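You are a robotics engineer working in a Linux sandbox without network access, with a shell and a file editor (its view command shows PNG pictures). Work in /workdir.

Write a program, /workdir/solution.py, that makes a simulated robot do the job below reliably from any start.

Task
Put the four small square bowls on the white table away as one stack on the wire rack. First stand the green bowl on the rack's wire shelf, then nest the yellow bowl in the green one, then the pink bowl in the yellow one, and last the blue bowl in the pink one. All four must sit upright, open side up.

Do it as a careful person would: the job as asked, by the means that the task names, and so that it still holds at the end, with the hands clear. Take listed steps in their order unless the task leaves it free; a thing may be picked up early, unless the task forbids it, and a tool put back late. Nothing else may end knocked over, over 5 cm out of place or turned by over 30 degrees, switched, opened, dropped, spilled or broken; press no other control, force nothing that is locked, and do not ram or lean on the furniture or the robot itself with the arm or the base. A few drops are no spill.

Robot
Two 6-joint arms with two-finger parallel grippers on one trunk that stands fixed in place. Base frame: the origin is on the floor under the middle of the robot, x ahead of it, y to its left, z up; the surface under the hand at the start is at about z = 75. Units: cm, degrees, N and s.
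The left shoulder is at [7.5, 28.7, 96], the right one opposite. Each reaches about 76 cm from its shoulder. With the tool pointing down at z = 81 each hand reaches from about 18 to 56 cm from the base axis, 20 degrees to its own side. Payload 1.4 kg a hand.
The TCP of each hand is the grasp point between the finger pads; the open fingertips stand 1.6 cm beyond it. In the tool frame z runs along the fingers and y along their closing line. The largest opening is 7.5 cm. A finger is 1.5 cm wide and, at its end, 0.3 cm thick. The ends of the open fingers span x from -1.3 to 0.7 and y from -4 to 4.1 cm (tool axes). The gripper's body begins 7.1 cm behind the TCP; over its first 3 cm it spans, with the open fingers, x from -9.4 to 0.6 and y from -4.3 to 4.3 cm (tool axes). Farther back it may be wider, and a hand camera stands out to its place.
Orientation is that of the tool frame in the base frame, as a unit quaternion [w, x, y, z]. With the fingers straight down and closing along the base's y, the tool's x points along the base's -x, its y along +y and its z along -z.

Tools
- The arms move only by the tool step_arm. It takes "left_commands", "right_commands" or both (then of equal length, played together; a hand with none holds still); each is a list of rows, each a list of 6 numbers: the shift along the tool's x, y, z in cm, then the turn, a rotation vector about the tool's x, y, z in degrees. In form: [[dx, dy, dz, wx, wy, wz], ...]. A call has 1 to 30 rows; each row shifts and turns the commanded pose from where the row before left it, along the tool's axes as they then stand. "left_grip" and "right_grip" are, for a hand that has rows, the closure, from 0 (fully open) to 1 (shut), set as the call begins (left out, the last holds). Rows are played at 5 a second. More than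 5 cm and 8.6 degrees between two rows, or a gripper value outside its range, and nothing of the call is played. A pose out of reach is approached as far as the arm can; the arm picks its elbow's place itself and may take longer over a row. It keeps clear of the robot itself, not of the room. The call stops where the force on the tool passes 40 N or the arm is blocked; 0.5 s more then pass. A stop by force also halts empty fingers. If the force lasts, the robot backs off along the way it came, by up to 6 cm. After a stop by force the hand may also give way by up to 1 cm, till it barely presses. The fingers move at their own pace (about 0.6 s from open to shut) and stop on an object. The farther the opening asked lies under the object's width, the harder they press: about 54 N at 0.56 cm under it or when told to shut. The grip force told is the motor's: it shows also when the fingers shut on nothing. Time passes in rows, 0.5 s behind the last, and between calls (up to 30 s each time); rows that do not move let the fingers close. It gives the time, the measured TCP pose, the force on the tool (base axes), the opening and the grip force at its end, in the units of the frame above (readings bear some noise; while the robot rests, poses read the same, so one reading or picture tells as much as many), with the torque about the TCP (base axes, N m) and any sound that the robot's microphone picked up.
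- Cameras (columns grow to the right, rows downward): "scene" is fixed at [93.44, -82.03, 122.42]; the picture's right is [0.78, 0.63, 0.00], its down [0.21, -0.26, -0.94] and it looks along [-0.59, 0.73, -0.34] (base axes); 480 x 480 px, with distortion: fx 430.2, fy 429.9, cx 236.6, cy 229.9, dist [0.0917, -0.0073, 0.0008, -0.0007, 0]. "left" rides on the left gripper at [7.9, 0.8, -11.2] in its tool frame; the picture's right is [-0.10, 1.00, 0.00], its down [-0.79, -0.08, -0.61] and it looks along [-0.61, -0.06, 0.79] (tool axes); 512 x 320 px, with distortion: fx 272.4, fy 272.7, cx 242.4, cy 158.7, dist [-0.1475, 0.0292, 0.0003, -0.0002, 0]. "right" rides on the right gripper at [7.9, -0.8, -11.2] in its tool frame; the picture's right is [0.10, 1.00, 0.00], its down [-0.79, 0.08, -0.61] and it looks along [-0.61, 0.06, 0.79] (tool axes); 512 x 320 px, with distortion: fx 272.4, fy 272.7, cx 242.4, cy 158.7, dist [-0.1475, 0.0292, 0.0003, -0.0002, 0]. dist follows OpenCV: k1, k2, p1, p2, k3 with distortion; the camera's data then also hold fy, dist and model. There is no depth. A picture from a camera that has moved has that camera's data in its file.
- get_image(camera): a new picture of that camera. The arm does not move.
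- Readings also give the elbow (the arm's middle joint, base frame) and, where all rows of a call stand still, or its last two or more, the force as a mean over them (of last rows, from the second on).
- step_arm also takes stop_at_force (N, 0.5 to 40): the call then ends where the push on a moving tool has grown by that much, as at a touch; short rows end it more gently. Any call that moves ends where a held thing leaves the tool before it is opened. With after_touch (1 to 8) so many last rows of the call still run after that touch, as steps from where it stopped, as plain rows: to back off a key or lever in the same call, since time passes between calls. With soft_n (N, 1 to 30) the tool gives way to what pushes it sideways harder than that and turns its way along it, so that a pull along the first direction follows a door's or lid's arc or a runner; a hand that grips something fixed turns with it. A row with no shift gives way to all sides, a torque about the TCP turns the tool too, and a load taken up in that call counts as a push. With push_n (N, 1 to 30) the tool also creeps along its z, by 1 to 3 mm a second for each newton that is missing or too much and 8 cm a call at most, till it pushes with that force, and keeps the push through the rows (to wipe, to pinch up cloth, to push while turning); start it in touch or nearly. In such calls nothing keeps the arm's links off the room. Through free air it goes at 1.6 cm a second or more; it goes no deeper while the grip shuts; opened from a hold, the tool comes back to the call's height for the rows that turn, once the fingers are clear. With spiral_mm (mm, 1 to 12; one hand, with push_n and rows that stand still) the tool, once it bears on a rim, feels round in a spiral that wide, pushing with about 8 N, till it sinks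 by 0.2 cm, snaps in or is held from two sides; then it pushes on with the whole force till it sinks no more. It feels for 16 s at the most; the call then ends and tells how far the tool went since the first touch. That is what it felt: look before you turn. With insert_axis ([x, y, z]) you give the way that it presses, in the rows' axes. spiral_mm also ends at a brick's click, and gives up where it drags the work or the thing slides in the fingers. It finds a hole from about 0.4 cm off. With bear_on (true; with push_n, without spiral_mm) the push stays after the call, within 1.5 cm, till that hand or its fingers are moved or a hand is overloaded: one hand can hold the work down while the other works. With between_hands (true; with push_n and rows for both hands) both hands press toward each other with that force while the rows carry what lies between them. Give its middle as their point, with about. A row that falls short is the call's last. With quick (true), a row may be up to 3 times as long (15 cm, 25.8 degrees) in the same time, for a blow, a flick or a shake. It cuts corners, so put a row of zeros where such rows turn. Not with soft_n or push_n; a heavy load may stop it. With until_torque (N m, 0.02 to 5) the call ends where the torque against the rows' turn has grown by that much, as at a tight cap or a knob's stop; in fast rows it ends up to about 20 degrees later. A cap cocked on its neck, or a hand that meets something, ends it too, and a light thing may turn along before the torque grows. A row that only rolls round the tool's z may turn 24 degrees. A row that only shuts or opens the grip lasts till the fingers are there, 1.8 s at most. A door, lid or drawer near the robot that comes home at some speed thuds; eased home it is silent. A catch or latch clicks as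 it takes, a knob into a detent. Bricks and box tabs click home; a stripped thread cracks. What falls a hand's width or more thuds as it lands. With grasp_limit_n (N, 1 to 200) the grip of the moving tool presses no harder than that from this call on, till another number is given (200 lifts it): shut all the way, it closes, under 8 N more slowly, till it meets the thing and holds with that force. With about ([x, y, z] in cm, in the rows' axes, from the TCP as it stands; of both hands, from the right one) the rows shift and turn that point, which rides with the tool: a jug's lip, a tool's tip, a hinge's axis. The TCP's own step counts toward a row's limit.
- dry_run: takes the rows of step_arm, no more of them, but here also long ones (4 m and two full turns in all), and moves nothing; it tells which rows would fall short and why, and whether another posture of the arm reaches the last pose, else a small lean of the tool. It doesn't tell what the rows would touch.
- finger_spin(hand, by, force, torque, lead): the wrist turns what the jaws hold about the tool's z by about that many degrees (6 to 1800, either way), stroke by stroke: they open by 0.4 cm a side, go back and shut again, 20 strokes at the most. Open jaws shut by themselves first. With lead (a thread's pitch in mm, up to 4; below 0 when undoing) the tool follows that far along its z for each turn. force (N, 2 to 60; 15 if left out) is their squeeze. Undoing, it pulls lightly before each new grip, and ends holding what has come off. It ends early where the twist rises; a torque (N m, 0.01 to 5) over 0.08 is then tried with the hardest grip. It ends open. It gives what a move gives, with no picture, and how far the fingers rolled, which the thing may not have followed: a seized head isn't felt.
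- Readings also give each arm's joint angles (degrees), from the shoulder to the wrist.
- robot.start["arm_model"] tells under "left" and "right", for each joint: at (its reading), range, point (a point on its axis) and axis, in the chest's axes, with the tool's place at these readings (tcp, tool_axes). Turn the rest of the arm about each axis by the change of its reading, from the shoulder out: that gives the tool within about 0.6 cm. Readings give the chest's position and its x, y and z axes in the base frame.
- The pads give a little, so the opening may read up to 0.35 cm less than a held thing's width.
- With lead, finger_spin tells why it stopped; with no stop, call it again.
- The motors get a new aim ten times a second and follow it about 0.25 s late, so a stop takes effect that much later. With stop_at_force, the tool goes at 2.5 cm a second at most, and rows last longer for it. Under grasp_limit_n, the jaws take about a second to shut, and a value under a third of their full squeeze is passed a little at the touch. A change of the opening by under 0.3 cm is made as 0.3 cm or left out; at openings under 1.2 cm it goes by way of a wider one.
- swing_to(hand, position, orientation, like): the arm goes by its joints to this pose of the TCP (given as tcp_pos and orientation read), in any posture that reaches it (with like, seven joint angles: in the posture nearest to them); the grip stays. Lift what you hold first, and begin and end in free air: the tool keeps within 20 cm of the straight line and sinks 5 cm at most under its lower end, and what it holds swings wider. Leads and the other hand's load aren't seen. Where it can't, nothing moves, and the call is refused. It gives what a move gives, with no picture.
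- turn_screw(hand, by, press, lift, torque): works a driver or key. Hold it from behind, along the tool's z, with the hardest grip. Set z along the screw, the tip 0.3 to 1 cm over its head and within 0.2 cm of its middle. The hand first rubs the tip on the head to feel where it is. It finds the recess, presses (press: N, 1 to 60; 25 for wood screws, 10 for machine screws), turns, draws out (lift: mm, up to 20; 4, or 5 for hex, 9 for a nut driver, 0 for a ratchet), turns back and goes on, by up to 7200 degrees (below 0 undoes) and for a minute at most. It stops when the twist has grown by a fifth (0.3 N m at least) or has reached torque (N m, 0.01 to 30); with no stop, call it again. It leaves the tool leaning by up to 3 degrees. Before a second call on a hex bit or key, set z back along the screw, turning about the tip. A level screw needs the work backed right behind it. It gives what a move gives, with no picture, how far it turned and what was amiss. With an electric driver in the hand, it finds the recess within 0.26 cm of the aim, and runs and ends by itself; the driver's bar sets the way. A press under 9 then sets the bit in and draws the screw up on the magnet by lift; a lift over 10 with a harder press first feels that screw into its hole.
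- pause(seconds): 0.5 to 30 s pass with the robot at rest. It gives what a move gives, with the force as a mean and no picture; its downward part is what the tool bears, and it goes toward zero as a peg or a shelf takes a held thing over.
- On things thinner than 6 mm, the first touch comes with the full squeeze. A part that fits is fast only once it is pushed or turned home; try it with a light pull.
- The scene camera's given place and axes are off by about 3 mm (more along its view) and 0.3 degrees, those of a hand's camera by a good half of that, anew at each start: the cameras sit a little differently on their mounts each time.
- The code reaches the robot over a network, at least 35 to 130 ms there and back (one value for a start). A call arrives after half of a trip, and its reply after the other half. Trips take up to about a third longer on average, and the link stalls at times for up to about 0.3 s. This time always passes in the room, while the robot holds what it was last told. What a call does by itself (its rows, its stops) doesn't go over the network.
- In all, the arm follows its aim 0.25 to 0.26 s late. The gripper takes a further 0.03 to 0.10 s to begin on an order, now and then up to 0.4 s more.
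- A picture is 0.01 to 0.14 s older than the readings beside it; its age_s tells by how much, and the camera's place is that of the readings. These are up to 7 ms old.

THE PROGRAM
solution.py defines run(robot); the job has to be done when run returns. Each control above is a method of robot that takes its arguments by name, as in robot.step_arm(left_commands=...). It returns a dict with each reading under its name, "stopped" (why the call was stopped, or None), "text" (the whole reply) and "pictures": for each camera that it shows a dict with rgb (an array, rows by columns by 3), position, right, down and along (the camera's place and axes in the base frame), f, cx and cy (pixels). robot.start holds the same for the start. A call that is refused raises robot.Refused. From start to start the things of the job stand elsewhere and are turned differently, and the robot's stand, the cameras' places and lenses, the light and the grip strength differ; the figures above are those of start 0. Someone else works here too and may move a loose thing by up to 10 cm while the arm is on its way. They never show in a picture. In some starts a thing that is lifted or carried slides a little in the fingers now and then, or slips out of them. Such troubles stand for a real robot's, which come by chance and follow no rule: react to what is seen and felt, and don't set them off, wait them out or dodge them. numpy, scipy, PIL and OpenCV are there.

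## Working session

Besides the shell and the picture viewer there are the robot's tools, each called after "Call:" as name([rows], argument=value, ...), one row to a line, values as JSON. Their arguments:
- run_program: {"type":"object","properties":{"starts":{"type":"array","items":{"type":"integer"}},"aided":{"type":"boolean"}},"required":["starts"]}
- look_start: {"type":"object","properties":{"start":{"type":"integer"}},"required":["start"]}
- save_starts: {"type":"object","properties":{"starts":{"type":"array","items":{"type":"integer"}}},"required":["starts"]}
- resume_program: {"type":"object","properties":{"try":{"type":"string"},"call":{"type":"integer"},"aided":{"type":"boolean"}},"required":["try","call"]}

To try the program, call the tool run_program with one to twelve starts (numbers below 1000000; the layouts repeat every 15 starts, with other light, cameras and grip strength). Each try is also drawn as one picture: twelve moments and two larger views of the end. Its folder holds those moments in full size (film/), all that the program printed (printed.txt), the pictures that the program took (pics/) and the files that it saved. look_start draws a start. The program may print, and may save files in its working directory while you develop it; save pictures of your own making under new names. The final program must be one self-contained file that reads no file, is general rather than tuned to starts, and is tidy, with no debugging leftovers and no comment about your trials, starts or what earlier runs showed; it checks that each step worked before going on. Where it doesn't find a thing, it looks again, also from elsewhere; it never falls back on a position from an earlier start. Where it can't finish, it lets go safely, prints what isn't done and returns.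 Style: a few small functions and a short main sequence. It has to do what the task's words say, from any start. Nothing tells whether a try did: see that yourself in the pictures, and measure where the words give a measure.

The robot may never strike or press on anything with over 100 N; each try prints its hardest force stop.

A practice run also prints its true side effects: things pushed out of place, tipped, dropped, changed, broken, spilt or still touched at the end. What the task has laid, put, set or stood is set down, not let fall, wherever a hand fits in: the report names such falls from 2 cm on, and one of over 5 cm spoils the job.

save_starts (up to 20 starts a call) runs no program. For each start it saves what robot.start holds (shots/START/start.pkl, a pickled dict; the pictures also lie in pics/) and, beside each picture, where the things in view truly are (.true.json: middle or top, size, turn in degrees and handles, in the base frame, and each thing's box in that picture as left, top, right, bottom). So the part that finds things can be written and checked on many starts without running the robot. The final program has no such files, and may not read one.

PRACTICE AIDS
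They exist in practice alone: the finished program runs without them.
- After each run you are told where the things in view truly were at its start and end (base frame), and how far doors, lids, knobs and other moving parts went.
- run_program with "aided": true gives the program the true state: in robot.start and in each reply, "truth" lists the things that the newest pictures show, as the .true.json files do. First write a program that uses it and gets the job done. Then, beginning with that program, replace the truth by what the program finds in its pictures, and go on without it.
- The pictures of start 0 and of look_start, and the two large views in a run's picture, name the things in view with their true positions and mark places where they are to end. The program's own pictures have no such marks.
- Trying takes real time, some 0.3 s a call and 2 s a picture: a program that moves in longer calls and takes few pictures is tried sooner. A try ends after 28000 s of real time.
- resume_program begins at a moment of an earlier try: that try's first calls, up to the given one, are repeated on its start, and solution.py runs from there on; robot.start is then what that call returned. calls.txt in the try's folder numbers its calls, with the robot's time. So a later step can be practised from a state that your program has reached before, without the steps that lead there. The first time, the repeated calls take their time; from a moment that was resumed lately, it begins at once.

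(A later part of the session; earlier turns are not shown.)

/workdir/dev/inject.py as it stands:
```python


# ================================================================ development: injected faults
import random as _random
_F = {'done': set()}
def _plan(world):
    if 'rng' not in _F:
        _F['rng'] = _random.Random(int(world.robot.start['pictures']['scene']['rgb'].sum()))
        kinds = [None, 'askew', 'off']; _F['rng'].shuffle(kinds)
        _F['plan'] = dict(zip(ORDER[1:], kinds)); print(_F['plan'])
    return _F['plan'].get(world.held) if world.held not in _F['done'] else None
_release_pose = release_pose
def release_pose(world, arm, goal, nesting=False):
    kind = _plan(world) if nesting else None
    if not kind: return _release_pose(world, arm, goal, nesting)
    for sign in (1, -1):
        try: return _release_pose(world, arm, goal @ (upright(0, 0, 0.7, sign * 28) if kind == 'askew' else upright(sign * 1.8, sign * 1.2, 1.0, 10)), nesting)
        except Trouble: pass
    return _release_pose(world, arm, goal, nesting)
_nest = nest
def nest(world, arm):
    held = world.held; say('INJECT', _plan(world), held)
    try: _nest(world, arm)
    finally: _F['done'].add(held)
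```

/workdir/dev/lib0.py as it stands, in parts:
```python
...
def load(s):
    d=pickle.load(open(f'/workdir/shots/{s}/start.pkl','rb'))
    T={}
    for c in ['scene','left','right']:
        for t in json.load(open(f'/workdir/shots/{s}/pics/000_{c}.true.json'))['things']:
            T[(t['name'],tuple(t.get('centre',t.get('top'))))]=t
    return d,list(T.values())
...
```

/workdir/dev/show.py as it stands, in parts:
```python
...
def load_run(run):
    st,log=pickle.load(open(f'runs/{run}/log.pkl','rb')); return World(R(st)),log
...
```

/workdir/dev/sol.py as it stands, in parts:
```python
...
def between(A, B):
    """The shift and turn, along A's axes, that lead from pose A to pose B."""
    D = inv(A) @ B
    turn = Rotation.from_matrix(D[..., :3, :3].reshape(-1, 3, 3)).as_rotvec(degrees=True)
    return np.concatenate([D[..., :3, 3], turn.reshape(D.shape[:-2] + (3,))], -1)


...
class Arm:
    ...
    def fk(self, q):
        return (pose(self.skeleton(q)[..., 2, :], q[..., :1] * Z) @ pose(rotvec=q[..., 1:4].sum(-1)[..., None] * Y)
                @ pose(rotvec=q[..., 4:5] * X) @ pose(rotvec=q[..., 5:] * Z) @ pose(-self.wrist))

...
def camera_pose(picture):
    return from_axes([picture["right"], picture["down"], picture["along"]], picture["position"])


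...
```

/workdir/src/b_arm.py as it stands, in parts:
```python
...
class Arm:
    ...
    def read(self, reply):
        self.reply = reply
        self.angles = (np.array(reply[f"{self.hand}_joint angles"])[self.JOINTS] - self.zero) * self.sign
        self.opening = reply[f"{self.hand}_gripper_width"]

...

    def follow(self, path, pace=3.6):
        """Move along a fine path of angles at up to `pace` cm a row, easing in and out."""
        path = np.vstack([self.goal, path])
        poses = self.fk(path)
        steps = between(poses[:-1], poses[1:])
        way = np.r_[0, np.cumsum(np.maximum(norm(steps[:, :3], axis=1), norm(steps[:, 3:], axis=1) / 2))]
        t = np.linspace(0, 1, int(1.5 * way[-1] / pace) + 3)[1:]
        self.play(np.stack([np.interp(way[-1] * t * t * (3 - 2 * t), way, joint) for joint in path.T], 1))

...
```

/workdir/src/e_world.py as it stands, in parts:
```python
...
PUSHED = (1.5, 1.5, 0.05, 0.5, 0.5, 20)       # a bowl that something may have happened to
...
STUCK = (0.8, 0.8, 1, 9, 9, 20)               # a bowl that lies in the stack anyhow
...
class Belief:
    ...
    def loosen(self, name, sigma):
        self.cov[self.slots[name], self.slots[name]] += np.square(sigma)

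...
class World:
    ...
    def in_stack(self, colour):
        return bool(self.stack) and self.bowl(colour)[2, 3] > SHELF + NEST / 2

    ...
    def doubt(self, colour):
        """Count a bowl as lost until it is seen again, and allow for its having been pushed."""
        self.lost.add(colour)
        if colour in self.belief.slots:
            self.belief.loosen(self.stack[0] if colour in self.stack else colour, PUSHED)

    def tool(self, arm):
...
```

```bash
cd /workdir && grep -n 'INJECT\|TROUBLE\|^>> \(take\|pick\|surv\|nest\)\|^<< \(choose\|in_pl\)\|LOOK\|truth \[(\|^       blue (\|w 0\.[0-3]' runs/022_start59/log.txt | cut -c1-175 | sed 's/cpu.*//' | awk '/INJECT.*blue$/{p=1} p' | head -90
```

```text
397:INJECT askew blue
398:   call 136 right 19 rows t 250.4 tcp [66.31, -12.47, 102.95] F [-9.9, -3.0, -3.5] w 0.24 50.6  
400:LOOK 41 call 137 right ['blue', 'pink'] 
402:       blue (65.62 -8.10 97.85 yaw 10.5 tilt 0.4) err [-0.18  0.21 -0.05] yaw 0.5 truetilt 1 z [97.8, 102.4] inhand [-0.04  0.01 -0.1  -1.6   0.35 -0.32]
403:       truth [([67.3, -7.8, 92.1], -109.0, 0), ([67.3, -7.8, 93.1], -19.0, 0), ([67.3, -7.8, 94.0], -19.0, 0), ([65.8, -8.3, 100.1], 100.0, 1)]
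404:   call 138 right 4 rows t 252.0 tcp [67.02, -12.32, 100.26] F [15.6, 2.7, 3.4] w 0.24 50.9  
405:   call 139 right 1 rows t 252.7 tcp [67.01, -12.43, 100.22] F [-0.2, 0.2, -1.4] w 0.24 50.5  
406:   call 140 right 1 rows t 253.5 tcp [67.17, -12.41, 101.22] F [-8.7, -1.3, -3.7] w 0.24 50.7  
407:   call 141 right 1 rows t 254.2 tcp [67.1, -12.34, 101.37] F [-4.8, -0.3, -1.2] w 0.24 51.4  
408:   call 142 right 1 rows t 255.2 tcp [67.06, -12.33, 100.19] F [-8.5, -1.4, -3.0] w 0.24 51.1  
410:LOOK 42 call 143 right ['blue', 'green', 'pink'] 
413:       blue (66.29 -7.86 95.02 yaw 12.0 tilt 1.1) err [-0.15 -0.08 -0.08] yaw -0.0 truetilt 1 z [95.1, 99.6] inhand [-0.05  0.02 -0.07 -1.72  0.36 -0.34]
414:       truth [([67.3, -7.8, 92.1], -108.0, 2), ([67.2, -7.8, 93.1], -18.0, 2), ([67.2, -7.8, 94.1], -18.0, 2), ([66.4, -7.8, 97.3], 102.0, 1)]
415:   call 144 right 3 rows t 256.5 tcp [67.4, -12.34, 99.95] F [2.3, 0.9, 2.1] w 0.24 51.0  
416:   call 145 right 1 rows t 257.3 tcp [67.6, -12.2, 100.02] F [6.8, 1.4, 3.8] w 0.24 51.4  
417:   call 146 right 1 rows t 258.0 tcp [67.61, -12.24, 99.55] F [0.8, 1.2, 1.2] w 0.24 50.8  
426:LOOK 43 call 151 right ['blue', 'green', 'pink'] 
429:       blue (66.84 -7.39 94.18 yaw 73.3 tilt 12.5) err [-0.01  0.14  0.03] yaw -20.7 truetilt 16 z [92.7, 100.0] 
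430:       truth [([67.7, -7.6, 92.1], -111.0, 0), ([67.7, -7.6, 93.1], -21.0, 0), ([67.7, -7.6, 94.0], -21.0, 0), ([67.3, -7.7, 96.3], 94.0, 16)]
432:<< in_place (np.False_, [0.38, 0.62, 2.26], 12.5) 
433:>> take_out blue
437:LOOK 44 call 153 right ['blue', 'green'] 
439:       blue (65.46 -8.05 94.09 yaw 43.9 tilt 13.0) err [-1.43 -0.63 -0.06] yaw 39.9 truetilt 16 z [92.7, 100.0] 
440:       truth [([67.7, -7.6, 92.1], -111.0, 0), ([67.7, -7.6, 93.1], -21.0, 0), ([67.7, -7.6, 94.0], -21.0, 0), ([67.3, -7.7, 96.3], 94.0, 16)]
442:<< in_place (np.False_, [-0.78, 1.63, 2.21], 13.0) 
444:<< choose ('right', (array([ 1., 55.]), np.int64(1)), False, 'lean 0') 
445:>> pick blue
448:LOOK 45 call 155 right ['blue', 'green', 'pink'] 
451:       blue (65.64 -7.98 94.14 yaw 45.7 tilt 12.8) err [-1.23 -0.52 -0.01] yaw 41.7 truetilt 16 z [92.7, 100.0] 
452:       truth [([67.7, -7.6, 92.1], -111.0, 0), ([67.7, -7.6, 93.1], -21.0, 0), ([67.7, -7.6, 94.0], -21.0, 0), ([67.3, -7.7, 96.3], 94.0, 16)]
455:LOOK 46 call 157 right ['blue', 'green', 'pink'] 
457:       pink (67.19 -7.70 91.86 yaw 69.3 tilt 1.5) err [-0.47 -0.14  0.06] yaw 0.3 truetilt 0 z [91.8, 96.2] 
458:       blue (66.12 -7.46 94.23 yaw 43.5 tilt 13.6) err [-0.68  0.09  0.07] yaw 39.5 truetilt 16 z [92.7, 100.0] 
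459:       truth [([67.7, -7.6, 92.1], -111.0, 0), ([67.7, -7.6, 93.1], -21.0, 0), ([67.7, -7.6, 94.0], -21.0, 0), ([67.3, -7.7, 96.3], 94.0, 16)]
460:!! TROUBLE in pick the right arm cannot reach that far
461:!! TROUBLE in take_out the right arm cannot reach that far
470:LOOK 47 call 162 right ['blue', 'green'] 
472:       blue (67.07 -7.36 94.21 yaw 74.0 tilt 13.2) err [-0.13  0.23  0.65] yaw -18.0 truetilt 1 z [93.4, 97.9] 
473:       truth [([67.7, -7.6, 92.1], -111.0, 0), ([67.7, -7.6, 93.1], -21.0, 0), ([67.7, -7.6, 94.0], -21.0, 0), ([67.7, -7.6, 95.7], 92.0, 1)]
475:<< in_place (np.False_, [0.29, 0.29, 2.35], 13.2) 
476:>> take_out blue
480:LOOK 48 call 164 right ['blue', 'green'] 
482:       blue (67.05 -7.62 94.20 yaw 76.0 tilt 12.8) err [-0.16  0.01  0.65] yaw -16.0 truetilt 1 z [93.4, 97.9] 
483:       truth [([67.7, -7.6, 92.1], -111.0, 0), ([67.7, -7.6, 93.1], -21.0, 0), ([67.7, -7.6, 94.0], -21.0, 0), ([67.7, -7.6, 95.7], 92.0, 1)]
485:<< in_place (np.False_, [0.08, 0.25, 2.35], 12.8) 
487:<< choose ('right', (array([-1., 50.]), np.int64(2)), False, 'lean 30') 
488:>> pick blue
491:LOOK 49 call 166 right ['blue', 'green'] 
493:       blue (66.90 -7.98 94.24 yaw 90.5 tilt 11.7) err [-0.37 -0.29  0.69] yaw -1.5 truetilt 1 z [93.4, 97.9] 
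494:       truth [([67.7, -7.6, 92.1], -111.0, 0), ([67.7, -7.6, 93.1], -21.0, 0), ([67.7, -7.6, 94.0], -21.0, 0), ([67.7, -7.6, 95.7], 92.0, 1)]
497:LOOK 50 call 168 right ['blue', 'green', 'pink'] 
500:       blue (66.95 -8.02 94.21 yaw 90.0 tilt 11.0) err [-0.34 -0.33  0.67] yaw -2.0 truetilt 1 z [93.4, 97.9] 
501:       truth [([67.7, -7.6, 92.1], -111.0, 0), ([67.7, -7.6, 93.1], -21.0, 0), ([67.7, -7.6, 94.0], -21.0, 0), ([67.7, -7.6, 95.7], 92.0, 1)]
502:   call 169 right 3 rows t 290.7 tcp [67.86, -12.77, 99.67] F [-4.0, 0.2, -0.7] w 0.0 34.8  
503:   call 170 right 5 rows t 292.3 tcp [67.68, -12.87, 102.12] F [-11.3, -1.1, -4.6] w 0.0 34.7  
505:   call 171 right 4 rows t 293.7 tcp [66.41, -13.09, 104.08] F [14.4, 2.2, 3.7] w 0.0 34.8  
507:!! TROUBLE in pick the blue bowl is not in the hand
508:!! TROUBLE in take_out the blue bowl is not in the hand
512:>> survey
515:LOOK 51 call 175 scene [] 
516:       truth [([68.9, -6.2, 92.1], -115.0, 0), ([68.9, -6.2, 93.1], -25.0, 0), ([68.9, -6.2, 94.0], -25.0, 0), ([68.6, -5.5, 96.5], 87.0, 24)]
519:LOOK 52 call 177 left [] 
520:       truth [([68.9, -6.2, 92.1], -115.0, 0), ([68.9, -6.2, 93.1], -25.0, 0), ([68.9, -6.2, 94.0], -25.0, 0), ([68.6, -5.5, 96.5], 87.0, 24)]
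525:LOOK 53 call 180 right ['green'] 
527:       truth [([68.9, -6.2, 92.1], -115.0, 0), ([68.9, -6.2, 93.1], -25.0, 0), ([68.9, -6.2, 94.0], -25.0, 0), ([68.6, -5.5, 96.5], 87.0, 24)]
534:LOOK 54 call 183 right ['blue', 'green'] 
536:       blue (67.07 -5.42 94.26 yaw 41.1 tilt 11.0) err [-1.14 -0.06 -0.08] yaw 44.1 truetilt 24 z [92.1, 100.9] 
537:       truth [([68.9, -6.2, 92.1], -115.0, 0), ([68.9, -6.2, 93.1], -25.0, 0), ([68.9, -6.2, 94.0], -25.0, 0), ([68.6, -5.5, 96.5], 87.0, 24)]
541:<< in_place (np.False_, [0.7, 1.38, 2.35], 11.0) 
542:>> take_out blue
546:LOOK 55 call 185 right ['blue', 'green'] 
548:       blue (69.62 -5.43 94.34 yaw 12.7 tilt 12.2) err [ 1.38 -0.22 -0.01] yaw 15.7 truetilt 24 z [92.1, 100.9] 
549:       truth [([68.9, -6.2, 92.1], -115.0, 0), ([68.9, -6.2, 93.1], -25.0, 0), ([68.9, -6.2, 94.0], -25.0, 0), ([68.6, -5.5, 96.5], 87.0, 24)]
551:<< in_place (np.False_, [1.56, -0.85, 2.4], 12.2) 
553:<< choose ('right', (array([ 1., 55.]), np.int64(2)), False, 'lean 30') 
554:>> pick blue
557:LOOK 56 call 187 right ['green'] 
559:       truth [([68.9, -6.2, 92.1], -115.0, 0), ([68.9, -6.2, 93.1], -25.0, 0), ([68.9, -6.2, 94.0], -25.0, 0), ([68.6, -5.5, 96.5], 87.0, 24)]
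560:!! TROUBLE in pick the blue bowl is not in sight
561:!! TROUBLE in take_out the blue bowl is not in sight
565:>> survey
569:LOOK 57 call 192 scene [] 
570:       truth [([68.9, -6.2, 92.1], -115.0, 0), ([68.9, -6.2, 93.1], -25.0, 0), ([68.9, -6.2, 94.0], -25.0, 0), ([68.6, -5.5, 96.5], 87.0, 24)]
573:LOOK 58 call 194 left ['blue'] 
574:       blue (66.08 -4.34 94.29 yaw -4.5 tilt 12.7) err [-2.24  0.76 -0.06] yaw -1.5 truetilt 24 z [92.1, 100.9] 
575:       truth [([68.9, -6.2, 92.1], -115.0, 0), ([68.9, -6.2, 93.1], -25.0, 0), ([68.9, -6.2, 94.0], -25.0, 0), ([68.6, -5.5, 96.5], 87.0, 24)]
580:LOOK 59 call 197 right ['blue', 'green'] 
582:       blue (67.71 -5.28 94.16 yaw 5.6 tilt 13.6) err [-0.71 -0.26 -0.2 ] yaw 8.6 truetilt 24 z [92.1, 100.9] 
583:       truth [([68.9, -6.2, 92.1], -115.0, 0), ([68.9, -6.2, 93.1], -25.0, 0), ([68.9, -6.2, 94.0], -25.0, 0), ([68.6, -5.5, 96.5], 87.0, 24)]
589:LOOK 60 call 199 right ['blue'] 
```

```bash
cd /workdir && python - <<'EOF'
def sub(path, a, b):
    path='src/'+path
    s=open(path).read(); assert s.count(a)==1,(path,a); open(path,'w').write(s.replace(a,b))
sub('b_arm.py','pace=3.6','pace=3.0')
sub('e_world.py','''        if colour in self.belief.slots:
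            self.belief.loosen(self.stack[0] if colour in self.stack else colour, PUSHED)
''','''        if colour in self.stack:
            self.belief.loosen(self.stack[0], PUSHED)
        elif colour in self.belief.slots:
            self.belief.loosen(colour, STUCK if self.in_stack(colour) else PUSHED)
''')
EOF
dev/build.sh dev dev/inject.py; grep -n 'INJECT\|TROUBLE\|^>> \(take\|pick\|surv\|nest\)\|^<< \(choose\|in_pl\)\|truth \[(\|^       yellow (' runs/022_start53/log.txt | cut -c1-175 | sed 's/cpu.*//' | awk '/INJECT.*yellow$/{p=1} p' | head -40;  grep -n -B12 -A3 'TROUBLE in nest' runs/022_start51/log.txt | cut -c1-200
```

```text
1219 dev/sol.py
130:INJECT off yellow
135:       yellow (69.20 -9.30 96.07 yaw -6.0 tilt 0.8) err [-0.11  0.13  0.17] yaw 1.0 truetilt 1 z [95.8, 100.4] inhand [-0.   -0.17 -0.06 -0.49  0.09  0.36]
136:       truth [([68.4, -9.7, 92.1], -15.0, 0), ([69.3, -9.4, 98.1], -7.0, 1)]
142:       yellow (69.85 -8.78 94.03 yaw -4.9 tilt 0.5) err [-0.15  0.24  0.23] yaw 1.1 truetilt 1 z [93.7, 98.3] inhand [ 0.03 -0.18 -0.1  -0.53  0.17  0.58]
143:       truth [([68.4, -9.7, 92.1], -15.0, 2), ([70.0, -9.0, 96.0], -6.0, 1)]
155:       yellow (69.80 -8.63 92.47 yaw 88.5 tilt 19.8) err [-0.14  0.31  0.34] yaw -0.5 truetilt 20 z [90.3, 98.0] 
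156:       truth [([68.6, -9.1, 92.1], -4.0, 0), ([69.2, -9.0, 94.2], -1.0, 20)]
158:<< in_place (np.False_, [0.24, -0.93, 2.48], 19.8) 
159:>> take_out yellow
165:       yellow (69.93 -8.55 92.39 yaw 91.2 tilt 20.1) err [-0.02  0.36  0.26] yaw 2.2 truetilt 20 z [90.3, 98.0] 
166:       truth [([68.6, -9.1, 92.1], -4.0, 0), ([69.2, -9.0, 94.2], -1.0, 20)]
168:<< in_place (np.False_, [0.29, -1.14, 2.4], 20.1) 
170:<< choose ('right', (array([-1., 50.]), np.int64(2)), False, 'lean 0') 
171:>> pick yellow
176:       yellow (70.38 -8.40 92.30 yaw 92.3 tilt 20.3) err [0.42 0.54 0.16] yaw 3.3 truetilt 20 z [90.3, 98.0] 
177:       truth [([68.6, -9.1, 92.1], -4.0, 0), ([69.2, -9.0, 94.2], -1.0, 20)]
182:       truth [([68.6, -9.1, 92.1], -4.0, 0), ([69.2, -9.0, 94.2], -1.0, 20)]
183:!! TROUBLE in pick the yellow bowl is not in sight
184:!! TROUBLE in take_out the yellow bowl is not in sight
195:       yellow (69.86 -8.77 92.30 yaw 91.4 tilt 20.2) err [-0.09  0.16  0.16] yaw 2.4 truetilt 20 z [90.3, 98.0] 
196:       truth [([68.6, -9.1, 92.1], -4.0, 0), ([69.2, -9.0, 94.2], -1.0, 20)]
198:<< in_place (np.False_, [0.22, -1.14, 2.28], 20.2) 
199:>> take_out yellow
205:       yellow (69.93 -8.74 92.30 yaw 90.0 tilt 20.3) err [-0.02  0.18  0.16] yaw 1.0 truetilt 20 z [90.3, 98.0] 
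206:       truth [([68.6, -9.1, 92.1], -4.0, 0), ([69.2, -9.0, 94.2], -1.0, 20)]
208:<< in_place (np.False_, [0.25, -1.21, 2.28], 20.3) 
210:<< choose ('right', (array([ 1., 45.]), np.int64(0)), False, 'lean 0') 
211:>> pick yellow
216:       yellow (70.13 -8.61 92.21 yaw 88.9 tilt 21.0) err [0.15 0.3  0.07] yaw -0.1 truetilt 20 z [90.3, 98.0] 
217:       truth [([68.6, -9.1, 92.1], -4.0, 0), ([69.2, -9.0, 94.2], -1.0, 20)]
222:       yellow (70.08 -8.70 92.23 yaw 88.6 tilt 21.1) err [0.1  0.2  0.08] yaw -0.4 truetilt 20 z [90.3, 98.0] 
223:       truth [([68.6, -9.1, 92.1], -4.0, 0), ([69.2, -9.0, 94.2], -1.0, 20)]
233:       yellow (68.93 -9.27 97.18 yaw 89.9 tilt 21.2) err [0.14 0.21 0.13] yaw 0.9 truetilt 20 z [95.2, 103.0] inhand [ 0.2  -0.14 -0.06  1.09  0.41  0.69]
234:       truth [([68.6, -9.1, 92.1], -3.0, 0), ([68.0, -9.6, 99.1], -1.0, 20)]
238:!! TROUBLE in bring_over the right arm was stopped (row 12 steps farther than a row can; nothing moved)
239:!! TROUBLE in set_down the right arm was stopped (row 12 steps farther than a row can; nothing moved)
245:       yellow (37.42 -10.90 79.87 yaw 75.3 tilt 1.1) err [-0.14  0.19 -0.03] yaw 0.3 truetilt 2 z [79.7, 84.4] inhand [ 0.24 -0.18  0.01  0.93 -0.14  0.07]
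248:       truth [([68.6, -9.1, 92.1], -3.0, 0), ([37.6, -11.1, 82.1], -15.0, 2)]
263:>> survey
268:       yellow (38.60 -9.58 75.00 yaw 76.3 tilt 0.5) err [-0.21  0.3  -0.  ] yaw 0.3 truetilt 0 z [75.0, 79.4] 
376-       yellow (39.90 8.28 79.19 yaw 42.0 tilt 2.7) err [-0.2  -0.36  0.09] yaw 2.0 truetilt 2 z [78.9, 83.7] inhand [-0.19 -0.03 -0.05 -1.54 -1.58 -0.08]
377-       pink (48.23 17.92 74.96 yaw 51.0 tilt 0.2) err [-0.18 -0.18 -0.04] yaw 0.0 truetilt 0 z [75.0, 79.4] 
378-       blue (48.01 -3.21 75.01 yaw 31.6 tilt 0.5) err [-0.07 -0.32  0.01] yaw 1.6 truetilt 0 z [75.0, 79.4] 
379-       truth [([70.7, 6.6, 92.1], -175.0, 0), ([40.2, 8.6, 81.3], 130.0, 2)]
380->> nest left
381-INJECT None yellow
382-   call 130 left 20 rows t 270.9 tcp [64.93, 6.56, 102.51] F [-13.6, 3.3, -4.9] w 0.21 55.8  
383-   settle 0.7 0.20/0.2 -> 0.20/0.2 in 0 slack 0.8 lead [-0.15  0.5  -0.2   0.2  -0.25 -0.25]
384-LOOK 36 call 131 left ['blue', 'yellow'] cpu 0.3 cal [-0.29  0.28 -0.38  5.39 -1.57  0.64  1.53 -0.05 -0.22] [-0.02  0.01 -0.02  0.04  0.04 -0.04]
385-       yellow (70.14 6.92 96.55 yaw 6.9 tilt 4.5) err [ 1.39 -0.89  4.44] yaw 1.9 truetilt 1 z [92.0, 96.6] inhand [-0.2  -0.04 -0.07 -1.76 -0.65 -0.01]
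386-       blue (49.97 -9.04 75.00 yaw -20.6 tilt 0.1) err [ 1.87 -6.13 -0.  ] yaw 39.4 truetilt 0 z [75.0, 79.4] 
387-       truth [([70.0, 7.9, 92.5], -173.0, 20), ([68.6, 7.9, 94.3], 95.0, 1)]
388:!! TROUBLE in nest the left arm cannot reach that far
389->> free_hands
390->> set_down left
391->> bring_over left
```

```bash
cd /workdir && sed -n 355,440p runs/022_start51/log.txt | cut -c1-200; grep -n '^13[0-9]' runs/022_start51/calls.txt
```

```text
<< choose ('left', (array([-1., 50.]), np.int64(2)), False, 'lean 0') cpu 0.7
>> pick yellow
   call 122 left 13 rows t 259.1 tcp [32.6, 6.82, 84.81] F [2.2, -1.8, 1.7] w 3.02 0.1  
   settle 0.7 0.11/0.3 -> 0.11/0.3 in 0 slack 4.8 lead [-0.15 -0.5   0.2  -0.2  -0.25  0.25]
LOOK 33 call 123 left ['blue', 'pink', 'yellow'] cpu 0.1 cal [-0.29  0.35 -0.55  5.42 -1.61  0.63  1.47 -0.05 -0.26] [ 0.45  0.23 -0.08  0.18  0.09  0.29]
       yellow (41.17 7.41 74.99 yaw 42.3 tilt 0.1) err [-0.13 -0.19 -0.01] yaw 0.3 truetilt 0 z [75.0, 79.4] 
       pink (48.24 17.94 74.97 yaw 51.0 tilt 0.2) err [-0.16 -0.16 -0.03] yaw -0.0 truetilt 0 z [75.0, 79.4] 
       blue (48.02 -3.19 75.01 yaw 31.0 tilt 0.4) err [-0.06 -0.3   0.01] yaw 1.0 truetilt 0 z [75.0, 79.4] 
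       truth [([70.7, 6.6, 92.1], -175.0, 0)]
   call 124 left 9 rows t 261.7 tcp [36.52, 3.28, 81.03] F [-1.7, 1.6, 2.1] w 3.02 0.0  
   call 125 left 1 rows t 262.5 tcp [36.83, 3.11, 81.36] F [-2.2, 1.7, 2.7] w 3.02 0.1  
   settle 0.25 0.53/0.9 -> 0.03/0.2 in 1 slack 7.5 lead [ 0.15  0.39 -0.45 -0.36 -0.2   0.06]
LOOK 34 call 126 left ['blue', 'pink', 'yellow'] cpu 0.1 cal [-0.3   0.38 -0.46  5.34 -1.57  0.65  1.49 -0.04 -0.2 ] [ 0.17  0.09 -0.13  0.23  0.2   0.39]
       yellow (41.16 7.35 74.98 yaw 42.1 tilt 0.2) err [-0.13 -0.25 -0.02] yaw 0.1 truetilt 0 z [75.0, 79.4] 
       pink (48.24 17.93 74.96 yaw 51.0 tilt 0.2) err [-0.17 -0.18 -0.04] yaw -0.0 truetilt 0 z [75.0, 79.4] 
       blue (48.02 -3.21 75.01 yaw 31.2 tilt 0.4) err [-0.06 -0.32  0.01] yaw 1.2 truetilt 0 z [75.0, 79.4] 
       truth [([70.7, 6.6, 92.1], -175.0, 0)]
   call 127 left 3 rows t 264.1 tcp [37.0, 3.09, 81.42] F [-1.8, 1.4, 1.4] w 0.23 56.0  
   call 128 left 7 rows t 266.0 tcp [35.7, 4.1, 85.66] F [0.8, -0.3, -3.2] w 0.21 56.4  
   settle 1 0.40/0.4 -> 0.40/0.4 in 0 slack 7.3 lead [-0.15 -0.5   0.15  0.2  -0.25 -0.25]
LOOK 35 call 129 left ['blue', 'pink', 'yellow'] cpu 0.1 cal [-0.29  0.29 -0.38  5.37 -1.57  0.65  1.52 -0.05 -0.23] [ 0.19  0.08  0.07 -0.01  0.15 -0.02]
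       yellow (39.90 8.28 79.19 yaw 42.0 tilt 2.7) err [-0.2  -0.36  0.09] yaw 2.0 truetilt 2 z [78.9, 83.7] inhand [-0.19 -0.03 -0.05 -1.54 -1.58 -0.08]
       pink (48.23 17.92 74.96 yaw 51.0 tilt 0.2) err [-0.18 -0.18 -0.04] yaw 0.0 truetilt 0 z [75.0, 79.4] 
       blue (48.01 -3.21 75.01 yaw 31.6 tilt 0.5) err [-0.07 -0.32  0.01] yaw 1.6 truetilt 0 z [75.0, 79.4] 
       truth [([70.7, 6.6, 92.1], -175.0, 0), ([40.2, 8.6, 81.3], 130.0, 2)]
>> nest left
INJECT None yellow
   call 130 left 20 rows t 270.9 tcp [64.93, 6.56, 102.51] F [-13.6, 3.3, -4.9] w 0.21 55.8  
   settle 0.7 0.20/0.2 -> 0.20/0.2 in 0 slack 0.8 lead [-0.15  0.5  -0.2   0.2  -0.25 -0.25]
LOOK 36 call 131 left ['blue', 'yellow'] cpu 0.3 cal [-0.29  0.28 -0.38  5.39 -1.57  0.64  1.53 -0.05 -0.22] [-0.02  0.01 -0.02  0.04  0.04 -0.04]
       yellow (70.14 6.92 96.55 yaw 6.9 tilt 4.5) err [ 1.39 -0.89  4.44] yaw 1.9 truetilt 1 z [92.0, 96.6] inhand [-0.2  -0.04 -0.07 -1.76 -0.65 -0.01]
       blue (49.97 -9.04 75.00 yaw -20.6 tilt 0.1) err [ 1.87 -6.13 -0.  ] yaw 39.4 truetilt 0 z [75.0, 79.4] 
       truth [([70.0, 7.9, 92.5], -173.0, 20), ([68.6, 7.9, 94.3], 95.0, 1)]
!! TROUBLE in nest the left arm cannot reach that far
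>> free_hands
>> set_down left
>> bring_over left
   call 132 left 23 rows t 276.6 tcp [49.36, 0.96, 86.04] F [0.1, 0.0, 1.7] w 0.21 55.7  
   settle 0.7 0.30/0.5 -> 0.30/0.5 in 0 slack 15.8 lead [-0.15  0.5   0.2  -0.2  -0.25 -0.25]
LOOK 37 call 133 left ['blue', 'yellow'] cpu 0.2 cal [-0.29  0.29 -0.38  5.39 -1.56  0.64  1.53 -0.05 -0.22] [ 0.02 -0.01  0.01  0.01  0.04  0.01]
       yellow (52.57 5.82 79.73 yaw 58.1 tilt 0.8) err [-0.01 -0.3   0.03] yaw 2.1 truetilt 1 z [79.6, 84.2] inhand [-0.27 -0.05 -0.15 -1.94 -1.04 -0.32]
       blue (48.12 -3.32 75.00 yaw 29.5 tilt 0.1) err [ 0.02 -0.42  0.  ] yaw -0.5 truetilt 0 z [75.0, 79.4] 
       truth [([70.5, 7.8, 92.1], -175.0, 0), ([52.6, 6.1, 81.9], 146.0, 1)]
   call 134 left 6 rows t 278.6 tcp [50.14, 0.52, 82.16] F [-3.1, 1.8, 1.8] w 0.21 56.3  
   call 135 left 1 rows t 279.4 tcp [50.38, 0.45, 82.43] F [-2.6, 1.4, 0.8] w 0.21 55.7  
   settle 0.25 0.57/0.9 -> 0.21/0.3 in 1 slack 15.7 lead [ 0.16  0.32 -0.36 -0.52 -0.23  0.13]
   call 136 left 3 rows t 280.6 tcp [50.6, 0.22, 81.55] F [-5.1, 2.0, 2.4] w 0.21 56.1  
   settle inf 0.19/0.1 -> 0.19/0.1 in 0 slack 15.3 lead [ 0.16  0.5  -0.36 -0.52 -0.14  0.2 ]
>> let_go left
   call 137 left 3 rows t 281.9 tcp [50.81, 0.12, 81.76] F [-1.6, 1.7, 1.7] w 3.02 0.0  
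   call 138 left 4 rows t 283.3 tcp [50.16, 0.35, 83.47] F [3.8, -2.3, -2.5] w 3.02 0.0  
   settle inf 0.19/0.2 -> 0.19/0.2 in 0 slack 16.0 lead [-0.05 -0.5   0.2   0.2  -0.25  0.06]
   call 139 left 7 rows t 285.3 tcp [45.63, 1.76, 85.04] F [3.2, -2.3, -1.9] w 3.02 0.0  
   settle 1 0.47/0.7 -> 0.47/0.7 in 0 slack 13.3 lead [-0.15 -0.5   0.2  -0.07 -0.25 -0.25]
   call 140 left 3 rows t 286.5 tcp [45.62, 1.76, 85.04] F [3.4, -2.2, -1.2] w 3.02 0.1  
   call 141 left 3 rows t 287.6 tcp [45.62, 1.76, 85.04] F [3.4, -1.1, -1.4] w 3.02 0.1  
   call 142 right 3 rows t 288.8 tcp [24.05, -47.94, 102.23] F [0.7, -1.6, 2.1] w 3.04 0.0  
>> survey
   call 143 left 28 rows t 295.0 tcp [24.12, 48.04, 102.1] F [0.8, 0.8, -0.7] w 3.02 0.1  
   settle 0.7 0.14/0.2 -> 0.14/0.2 in 0 slack 5.4 lead [ 0.15 -0.5  -0.2   0.2   0.25 -0.25]
LOOK 38 call 144 scene ['blue', 'pink', 'yellow'] cpu 0.1 cal  
       yellow (53.77 5.07 74.99 yaw 53.4 tilt 0.9) err [-0.14 -0.2  -0.01] yaw -2.6 truetilt 0 z [75.0, 79.4] 
       pink (48.25 17.89 74.96 yaw 50.3 tilt 0.2) err [-0.15 -0.22 -0.04] yaw -0.7 truetilt 0 z [75.0, 79.4] 
       blue (46.98 -4.84 75.00 yaw 29.0 tilt 0.1) err [-0.02 -0.34  0.  ] yaw 2.0 truetilt 0 z [75.0, 79.4] 
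       truth [([70.5, 7.8, 92.1], -175.0, 0)]
   call 145 right 23 rows t 300.4 tcp [39.23, -4.26, 102.85] F [-7.8, -6.5, -5.6] w 3.04 0.0  
   settle 0.7 0.15/0.4 -> 0.15/0.4 in 0 slack 1.9 lead [ 0.15  0.5  -0.2   0.2  -0.25 -0.25]
LOOK 39 call 146 right ['blue', 'pink', 'yellow'] cpu 0.1 cal [ 0.09  0.44 -0.43  1.09  0.38  1.81  0.38 -0.26  0.05] [ 0.04  0.    0.03 -0.03 -0.01  0.09]
       yellow (53.83 5.00 74.97 yaw 55.5 tilt 0.5) err [-0.07 -0.28 -0.03] yaw -0.5 truetilt 0 z [75.0, 79.4] 
       pink (48.27 17.89 74.95 yaw 51.3 tilt 0.2) err [-0.14 -0.21 -0.05] yaw 0.3 truetilt 0 z [75.0, 79.4] 
       blue (46.93 -4.80 75.02 yaw 27.6 tilt 0.2) err [-0.06 -0.31  0.02] yaw 0.6 truetilt 0 z [75.0, 79.4] 
       truth [([70.5, 7.8, 92.1], -175.0, 0)]
   call 147 right 23 rows t 305.8 tcp [23.93, -48.06, 102.29] F [2.5, -1.8, 2.3] w 3.04 0.0  
   settle 0.7 0.18/0.3 -> 0.18/0.3 in 0 slack 5.4 lead [-0.15 -0.5   0.2  -0.2  -0.25 -0.25]
   call 148 left 20 rows t 310.4 tcp [41.0, 12.15, 102.47] F [-1.6, 1.8, -0.5] w 3.02 0.1  
   settle 0.7 0.33/0.6 -> 0.33/0.6 in 0 slack 2.9 lead [-0.15  0.5  -0.2   0.2   0.25 -0.25]
LOOK 40 call 149 left ['blue', 'pink', 'yellow'] cpu 0.1 cal [-0.28  0.29 -0.4   5.38 -1.56  0.63  1.52 -0.06 -0.22] [-0.08  0.02 -0.19  0.05 -0.38 -0.21]
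       yellow (53.80 5.00 74.97 yaw 54.8 tilt 0.3) err [-0.09 -0.28 -0.03] yaw -1.2 truetilt 0 z [75.0, 79.4] 
       pink (48.28 17.88 74.95 yaw 51.8 tilt 0.3) err [-0.13 -0.22 -0.05] yaw 0.8 truetilt 0 z [75.0, 79.4] 
       blue (46.93 -4.80 75.02 yaw 27.8 tilt 0.2) err [-0.07 -0.3   0.02] yaw 0.8 truetilt 0 z [75.0, 79.4] 
       truth []
>> locate_rack
>> find_rack
<< find_rack ('(73.60 5.60 75.00 yaw 91.0 tilt 0.0)', 0.25) cpu 6.1
   call 150 left 8 rows t 318.9 tcp [56.43, 11.53, 102.83] F [-11.5, 3.7, -5.5] w 3.02 0.1  
   settle 0.7 0.33/0.5 -> 0.33/0.5 in 0 slack 2.8 lead [ 0.15  0.5  -0.2  -0.2   0.25 -0.25]
130:130 270.9 s step_arm
131:131 271.0 s get_image
132:132 276.6 s step_arm
133:133 276.6 s get_image
134:134 278.6 s step_arm
135:135 279.4 s step_arm
136:136 280.6 s step_arm
137:137 281.9 s step_arm
138:138 283.3 s step_arm
139:139 285.3 s step_arm
```

```bash
cd /workdir && cat dev/show.py | head -40; python - <<'EOF'
import sys; sys.path.insert(0,'dev')
from show import *
np.set_printoptions(precision=1,suppress=True,linewidth=200)
w,log=load_run('022_start51')
for i,L in enumerate(log):
    if L['held'] and L['hand']: 
        P=L['poses'][L['held']]; m=(P@[0,0,2.2,1])[:3]; T=[t for t in L['truth'] if t['name']=='square bowl']; t=min(T,key=lambda t:norm(t['centre']-m))
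        print(i,L['hand'],L['held'],L['angles'],m-t['centre'],t['tilt'])
print(w.arms[0].limits)
EOF
python dev/show.py 022_start51 35 36 37
```

```text
import sys,pickle; sys.path.insert(0,'dev')
from sol import *
from PIL import Image, ImageDraw
class R:
    def __init__(s,st): s.start=st
def load_run(run):
    st,log=pickle.load(open(f'runs/{run}/log.pkl','rb')); return World(R(st)),log
def view_of(w,L):
    arm={a.hand:a for a in w.arms}.get(L['hand'])
    if arm: arm.angles,arm.opening=L['angles'],L['opening']
    return View(L['pic'],w.casts[L['hand'] or 'scene'],arm)
if __name__=='__main__':
    w,log=load_run(sys.argv[1]); tiles=[]; masks='m' in sys.argv
    for i in [int(a) for a in sys.argv[2:] if a!='m']:
        L=log[i]; v=view_of(w,L); im=np.clip(v.image,0,255).astype(np.uint8); im[~v.clear]=im[~v.clear]//2+np.uint8([0,0,50])
        if masks:
            for c,col in zip(ORDER,[(0,255,0),(255,220,0),(255,100,200),(0,120,255)]): im[v.masks[c]]=col
        im=Image.fromarray(im); D=ImageDraw.Draw(im)
        for c,P in L['poses'].items():
            T=inv(L['camera'])@P
            if apply(T,BOWL)[:,2].min()>1: h=v.hull(T,BOWL); D.line(np.vstack([h,h[:1]]).ravel().tolist(),fill='white' if c in L['seen'] else 'red')
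        D.text((4,4),f"{i} {L['hand']} {L['seen']}",fill='red'); tiles.append(im)
    W,H=max(t.size[0] for t in tiles),max(t.size[1] for t in tiles); n=2 if len(tiles)<=4 else 3; M=Image.new('RGB',(W*n,H*((len(tiles)+n-1)//n)))
    for i,t in enumerate(tiles): M.paste(t,(W*(i%n),H*(i//n)))
    M.save('dev/z.png')
6 right green [  3.   48.3  55.6  53.2  -3.8 -60.4] [ 0.2 -0.2  0. ] 1
7 right green [ 19.8  25.5  91.7  40.8  -5.9 -69.6] [ 0.2 -0.3  0. ] 2
11 right green [  7.8  22.3 115.3 -11.1  -1.7  19. ] [ 0.3 -0.3  0. ] 1
13 right green [27.4 56.1 24.2 39.8 10.2 29.7] [ 0.4 -0.5 -0.2] 7
14 right green [27.4 56.9 22.7 40.3 10.2 29.7] [ 0.4 -0.5 -0.1] 7
18 left yellow [-15.8  18.1 114.7  23.5  56.6  46.5] [-0.2 -0.   0.1] 1
19 left yellow [-24.1  44.4  37.8  43.2 -28.1 -44.9] [0.  0.1 0.4] 2
20 left yellow [-23.3  47.   38.3  39.8 -28.4 -44.4] [0.3 0.2 0.4] 2
25 left yellow [-23.6  43.5  39.6  42.2 -29.9 -45.4] [-0.3  0.1  0.4] 2
26 left yellow [-48.7  14.7 116.5  28.4 -51.5 -90.7] [ 0.1 -0.   0.2] 4
35 left yellow [-46.1   9.  132.2 -17.3  -8.3  12.9] [-0.2 -0.4  0.1] 2
36 left yellow [-14.   53.8  19.8  57.3  42.6  59.7] [ 1.4 -0.9  4.4] 1
37 left yellow [-39.9  31.2  98.1  -5.  -17.4   7.2] [-0.  -0.3  0. ] 1
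44 left yellow [-36.3  34.4  83.1  41.4 -39.  -92.1] [ 0.2  0.1 -0. ] 1
45 left yellow [-14.   49.2  28.3  46.4   0.2 -28.9] [ 0.6 -0.1 -0. ] 7
46 left yellow [-13.8  51.4  28.4  44.    2.  -28.6] [ 0.6 -0.1  0.2] 7
50 left pink [  3.8  24.3 110.7  -2.2  43.9  15.3] [-0.2  0.   0.4] 1
51 left pink [-16.7  45.8  35.2  38.9 -10.9 -30. ] [0.2 0.3 0.5] 2
52 left pink [-17.   46.9  38.6  32.3 -10.6 -30.3] [ 0.5 -0.   0.4] 0
56 left blue [-26.2  42.   81.5   8.3  42.3  13.2] [-0.1 -0.4  0.3] 2
57 left blue [-19.   40.2  42.3  39.2 -21.6 -37.8] [0.3 0.3 0.4] 2
58 left blue [-17.5  39.9  49.3  30.2 -17.6 -34.1] [ 0.7 -0.4  0.5] 1
[[-173.   -88.   -11.7  -74.2  -88.  -118. ]
 [ 148.   118.   161.3  101.8   88.   118. ]]
```

View /workdir/dev/z.png

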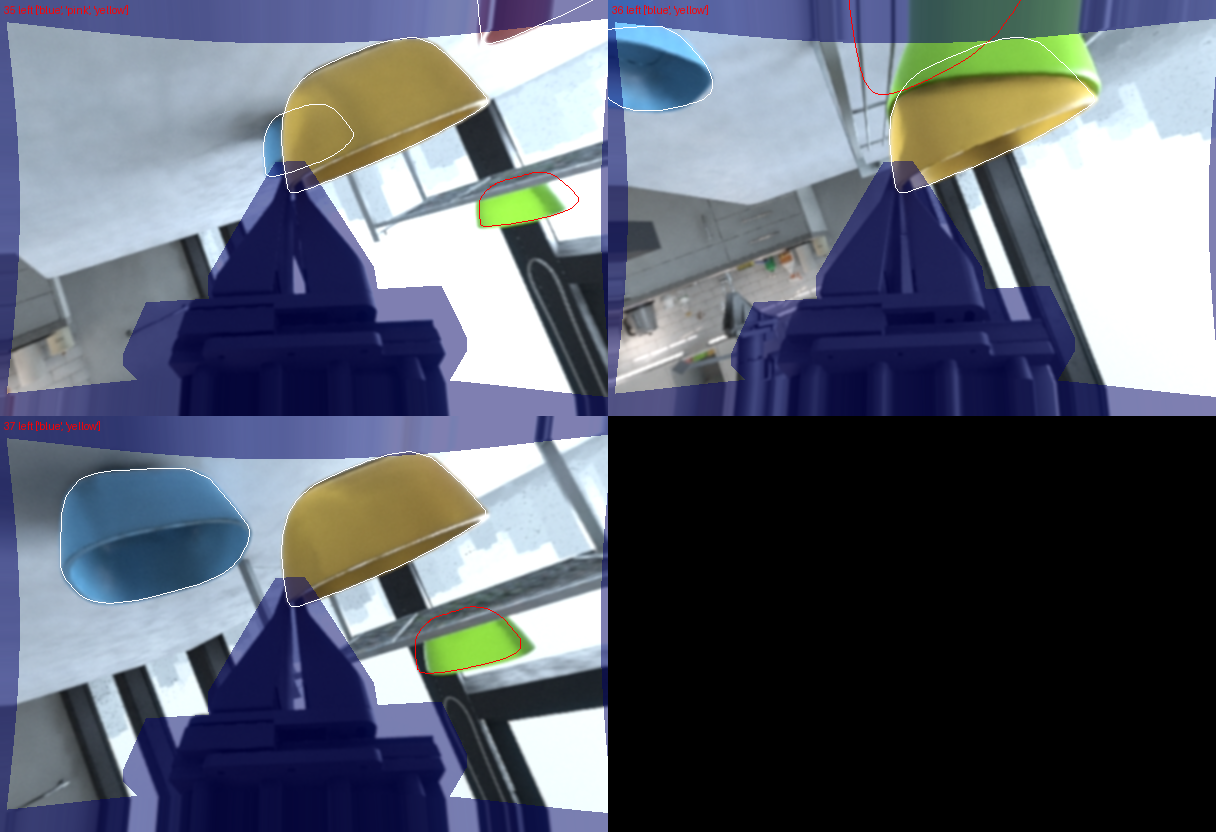

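```bash
cd /workdir && python - <<'EOF'
import sys,glob; sys.path.insert(0,'dev')
from show import *
np.set_printoptions(precision=2,suppress=True,linewidth=200)
w,log=load_run('022_start51')
for i in (19,20,35,36,37,45):
    L=log[i]; a=w.arms[0]
    print(i,L['angles'],a.fk(L['angles'])[:3,3],between(a.fk(L['angles'])@a.mount,camera_pose(L['pic'])),L['pic'].get('age_s'))
L=log[36]
for t in L['truth']: print(t)
rows=[]
for d in sorted(glob.glob('runs/0[12]*')):
    if d[5:8]<'012': continue
    try: st,log=pickle.load(open(d+'/log.pkl','rb'))
    except Exception: continue
    for i,L in enumerate(log):
        if L['held'] and L['hand']==L['holder'] and L['truth'] and L['held'] in L['seen']:
            P=L['poses'][L['held']]; m=(P@[0,0,2.2,1])[:3]; T=[t for t in L['truth'] if t['name']=='square bowl']
            if not T: continue
            t=min(T,key=lambda t:norm(t['centre']-m)); rows.append((norm(m-t['centre']),d[5:],i,L['hand'],L['angles'],m-t['centre']))
print(len(rows))
for r in sorted(rows,key=lambda r:-r[0])[:8]: print(r[1:])
print()
for r in sorted(rows,key=lambda r:r[4][2])[:14]: print(r[1:])
EOF
```

```text
19 [-24.1   44.38  37.76  43.16 -28.1  -44.91] [ 65.47   8.98 102.17] [ 0.02 -0.1   0.04  0.03 -0.01  0.09] 0.097
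20 [-23.3   46.98  38.26  39.76 -28.4  -44.41] [ 66.74   9.51 100.05] [ 0.   -0.11  0.04  0.02  0.03  0.06] 0.109
35 [-46.1    8.98 132.16 -17.34  -8.3   12.89] [35.67  4.04 85.67] [ 0.07 -0.05  0.    0.05  0.05 -0.02] 0.091
36 [-14.    53.78  19.76  57.26  42.6   59.69] [ 64.95   6.58 102.54] [-0.1  -0.17  0.02  0.08 -0.11 -0.46] 0.092
37 [-39.9   31.18  98.06  -5.04 -17.4    7.19] [49.32  0.95 86.03] [ 0.08 -0.06  0.08 -0.01 -0.02  0.03] 0.081
45 [-14.    49.18  28.26  46.36   0.2  -28.91] [ 67.99  12.3  102.17] [-0.01  0.01  0.12 -0.18  0.01 -0.06] 0.087
{'name': 'square bowl', 'centre': [70.0, 7.9, 92.5], 'size': [9.4, 9.4, 4.4], 'yaw': -173.0, 'tilt': 20, 'foot_top_z': [88.7, 96.3]}
{'name': 'square bowl', 'centre': [68.6, 7.9, 94.3], 'size': [9.4, 9.4, 4.4], 'yaw': 95.0, 'tilt': 1, 'foot_top_z': [92.0, 96.6]}
{'name': 'green bowl', 'top': [70.6, 7.9, 90.9], 'size': [4.2, 4.2], 'yaw': -173.0}
{'name': 'square bowl', 'centre': [48.4, 18.1, 77.2], 'size': [9.4, 9.4, 4.4], 'yaw': 141.0, 'tilt': 0, 'foot_top_z': [75.0, 79.4]}
{'name': 'yellow bowl', 'top': [68.5, 7.9, 92.5], 'size': [4.2, 4.2], 'yaw': 95.0}
{'name': 'square bowl', 'centre': [48.1, -2.9, 77.2], 'size': [9.4, 9.4, 4.4], 'yaw': 30.0, 'tilt': 0, 'foot_top_z': [75.0, 79.4]}
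{'name': 'pink bowl', 'top': [48.4, 18.1, 75.4], 'size': [4.2, 4.2], 'yaw': 141.0}
{'name': 'wire rack', 'centre': [73.2, 6.2, 83.5], 'size': [33.0, 21.1, 17.1], 'yaw': -90.0, 'tilt': 0, 'foot_top_z': [75.0, 92.1]}
912
('022_start51', 36, 'left', array([-14.  ,  53.78,  19.76,  57.26,  42.6 ,  59.69]), array([ 1.39, -0.89,  4.44]))
('012_start7', 7, 'right', array([ 23.78,  59.71,  14.33,  50.96, -14.8 , -34.81]), array([0.49, 0.95, 3.02]))
('017_start62', 25, 'right', array([12.11, 45.8 , 21.44, 79.85, 16.1 , 64.3 ]), array([ 0.85, -0.33,  2.73]))
('019_start77', 6, 'right', array([-28.  ,  25.41, 100.32,  10.66,  -1.21, -31.7 ]), array([-0.85, -1.24,  0.32]))
('021_start54', 22, 'right', array([-22.2 ,  11.59,  71.93,  77.57,  -2.9 , -63.  ]), array([ 0.26,  1.4 , -0.42]))
('020_start29', 21, 'right', array([50.3 , 43.39, 72.35, 31.26, 36.4 , 68.8 ]), array([-0.93,  1.02,  0.34]))
('012_start29', 17, 'right', array([44.4 , 35.19, 90.85, 14.46, 37.8 , 61.  ]), array([-0.88,  1.07,  0.24]))
('017_start64', 19, 'right', array([-21.58,  32.1 ,  49.64,  75.66,  -9.4 ,  26.4 ]), array([-0.52,  1.22,  0.22]))

('012_start7', 7, 'right', array([ 23.78,  59.71,  14.33,  50.96, -14.8 , -34.81]), array([0.49, 0.95, 3.02]))
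('021_start53', 28, 'right', array([  9.18,  54.81,  16.94,  48.15, -21.2 ,   6.9 ]), array([-0.06,  0.36, -0.13]))
('022_start53', 24, 'right', array([31.58, 58.21, 17.44, 42.25, 39.9 ,  6.6 ]), array([0.14, 0.21, 0.13]))
('012_start7', 31, 'right', array([ 23.48,  56.71,  17.63,  46.26, -15.3 , -34.91]), array([-0.12,  0.39,  0.28]))
('016_start53', 20, 'right', array([ 10.48,  54.01,  18.94,  51.95, -11.5 ,  13.4 ]), array([-0.01,  0.51,  0.07]))
('012_start52', 7, 'right', array([ 25.3 ,  57.19,  19.26,  46.84, -14.5 , -34.99]), array([-0.15, -0.03,  0.04]))
('012_start52', 25, 'right', array([ 22.4 ,  56.99,  19.26,  44.74, -26.1 , -39.69]), array([ 0.11, -0.04,  0.01]))
('012_start7', 24, 'right', array([ 23.08,  54.41,  19.63,  48.26, -17.1 , -37.41]), array([-0.14,  0.5 , -0.02]))
('021_start53', 34, 'right', array([ 10.18,  52.41,  19.74,  49.15, -16.4 ,   8.9 ]), array([-0.1 ,  0.02,  0.12]))
('022_start51', 36, 'left', array([-14.  ,  53.78,  19.76,  57.26,  42.6 ,  59.69]), array([ 1.39, -0.89,  4.44]))
('014_start53', 39, 'right', array([  4.18,  59.01,  19.94,  35.95, -36.1 ,  -2.4 ]), array([0.02, 0.33, 0.17]))
('017_start61', 47, 'right', array([ 8.7 , 44.09, 20.04, 86.06, 16.89, 61.8 ]), array([0.31, 0.24, 0.87]))
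('014_start53', 20, 'right', array([11.18, 52.71, 20.44, 54.55,  1.5 , 24.8 ]), array([0.06, 0.22, 0.24]))
('021_start57', 22, 'left', array([ -8.19,  47.21,  20.52,  72.17, -20.6 , -66.69]), array([ 0.25, -0.26,  0.25]))
```

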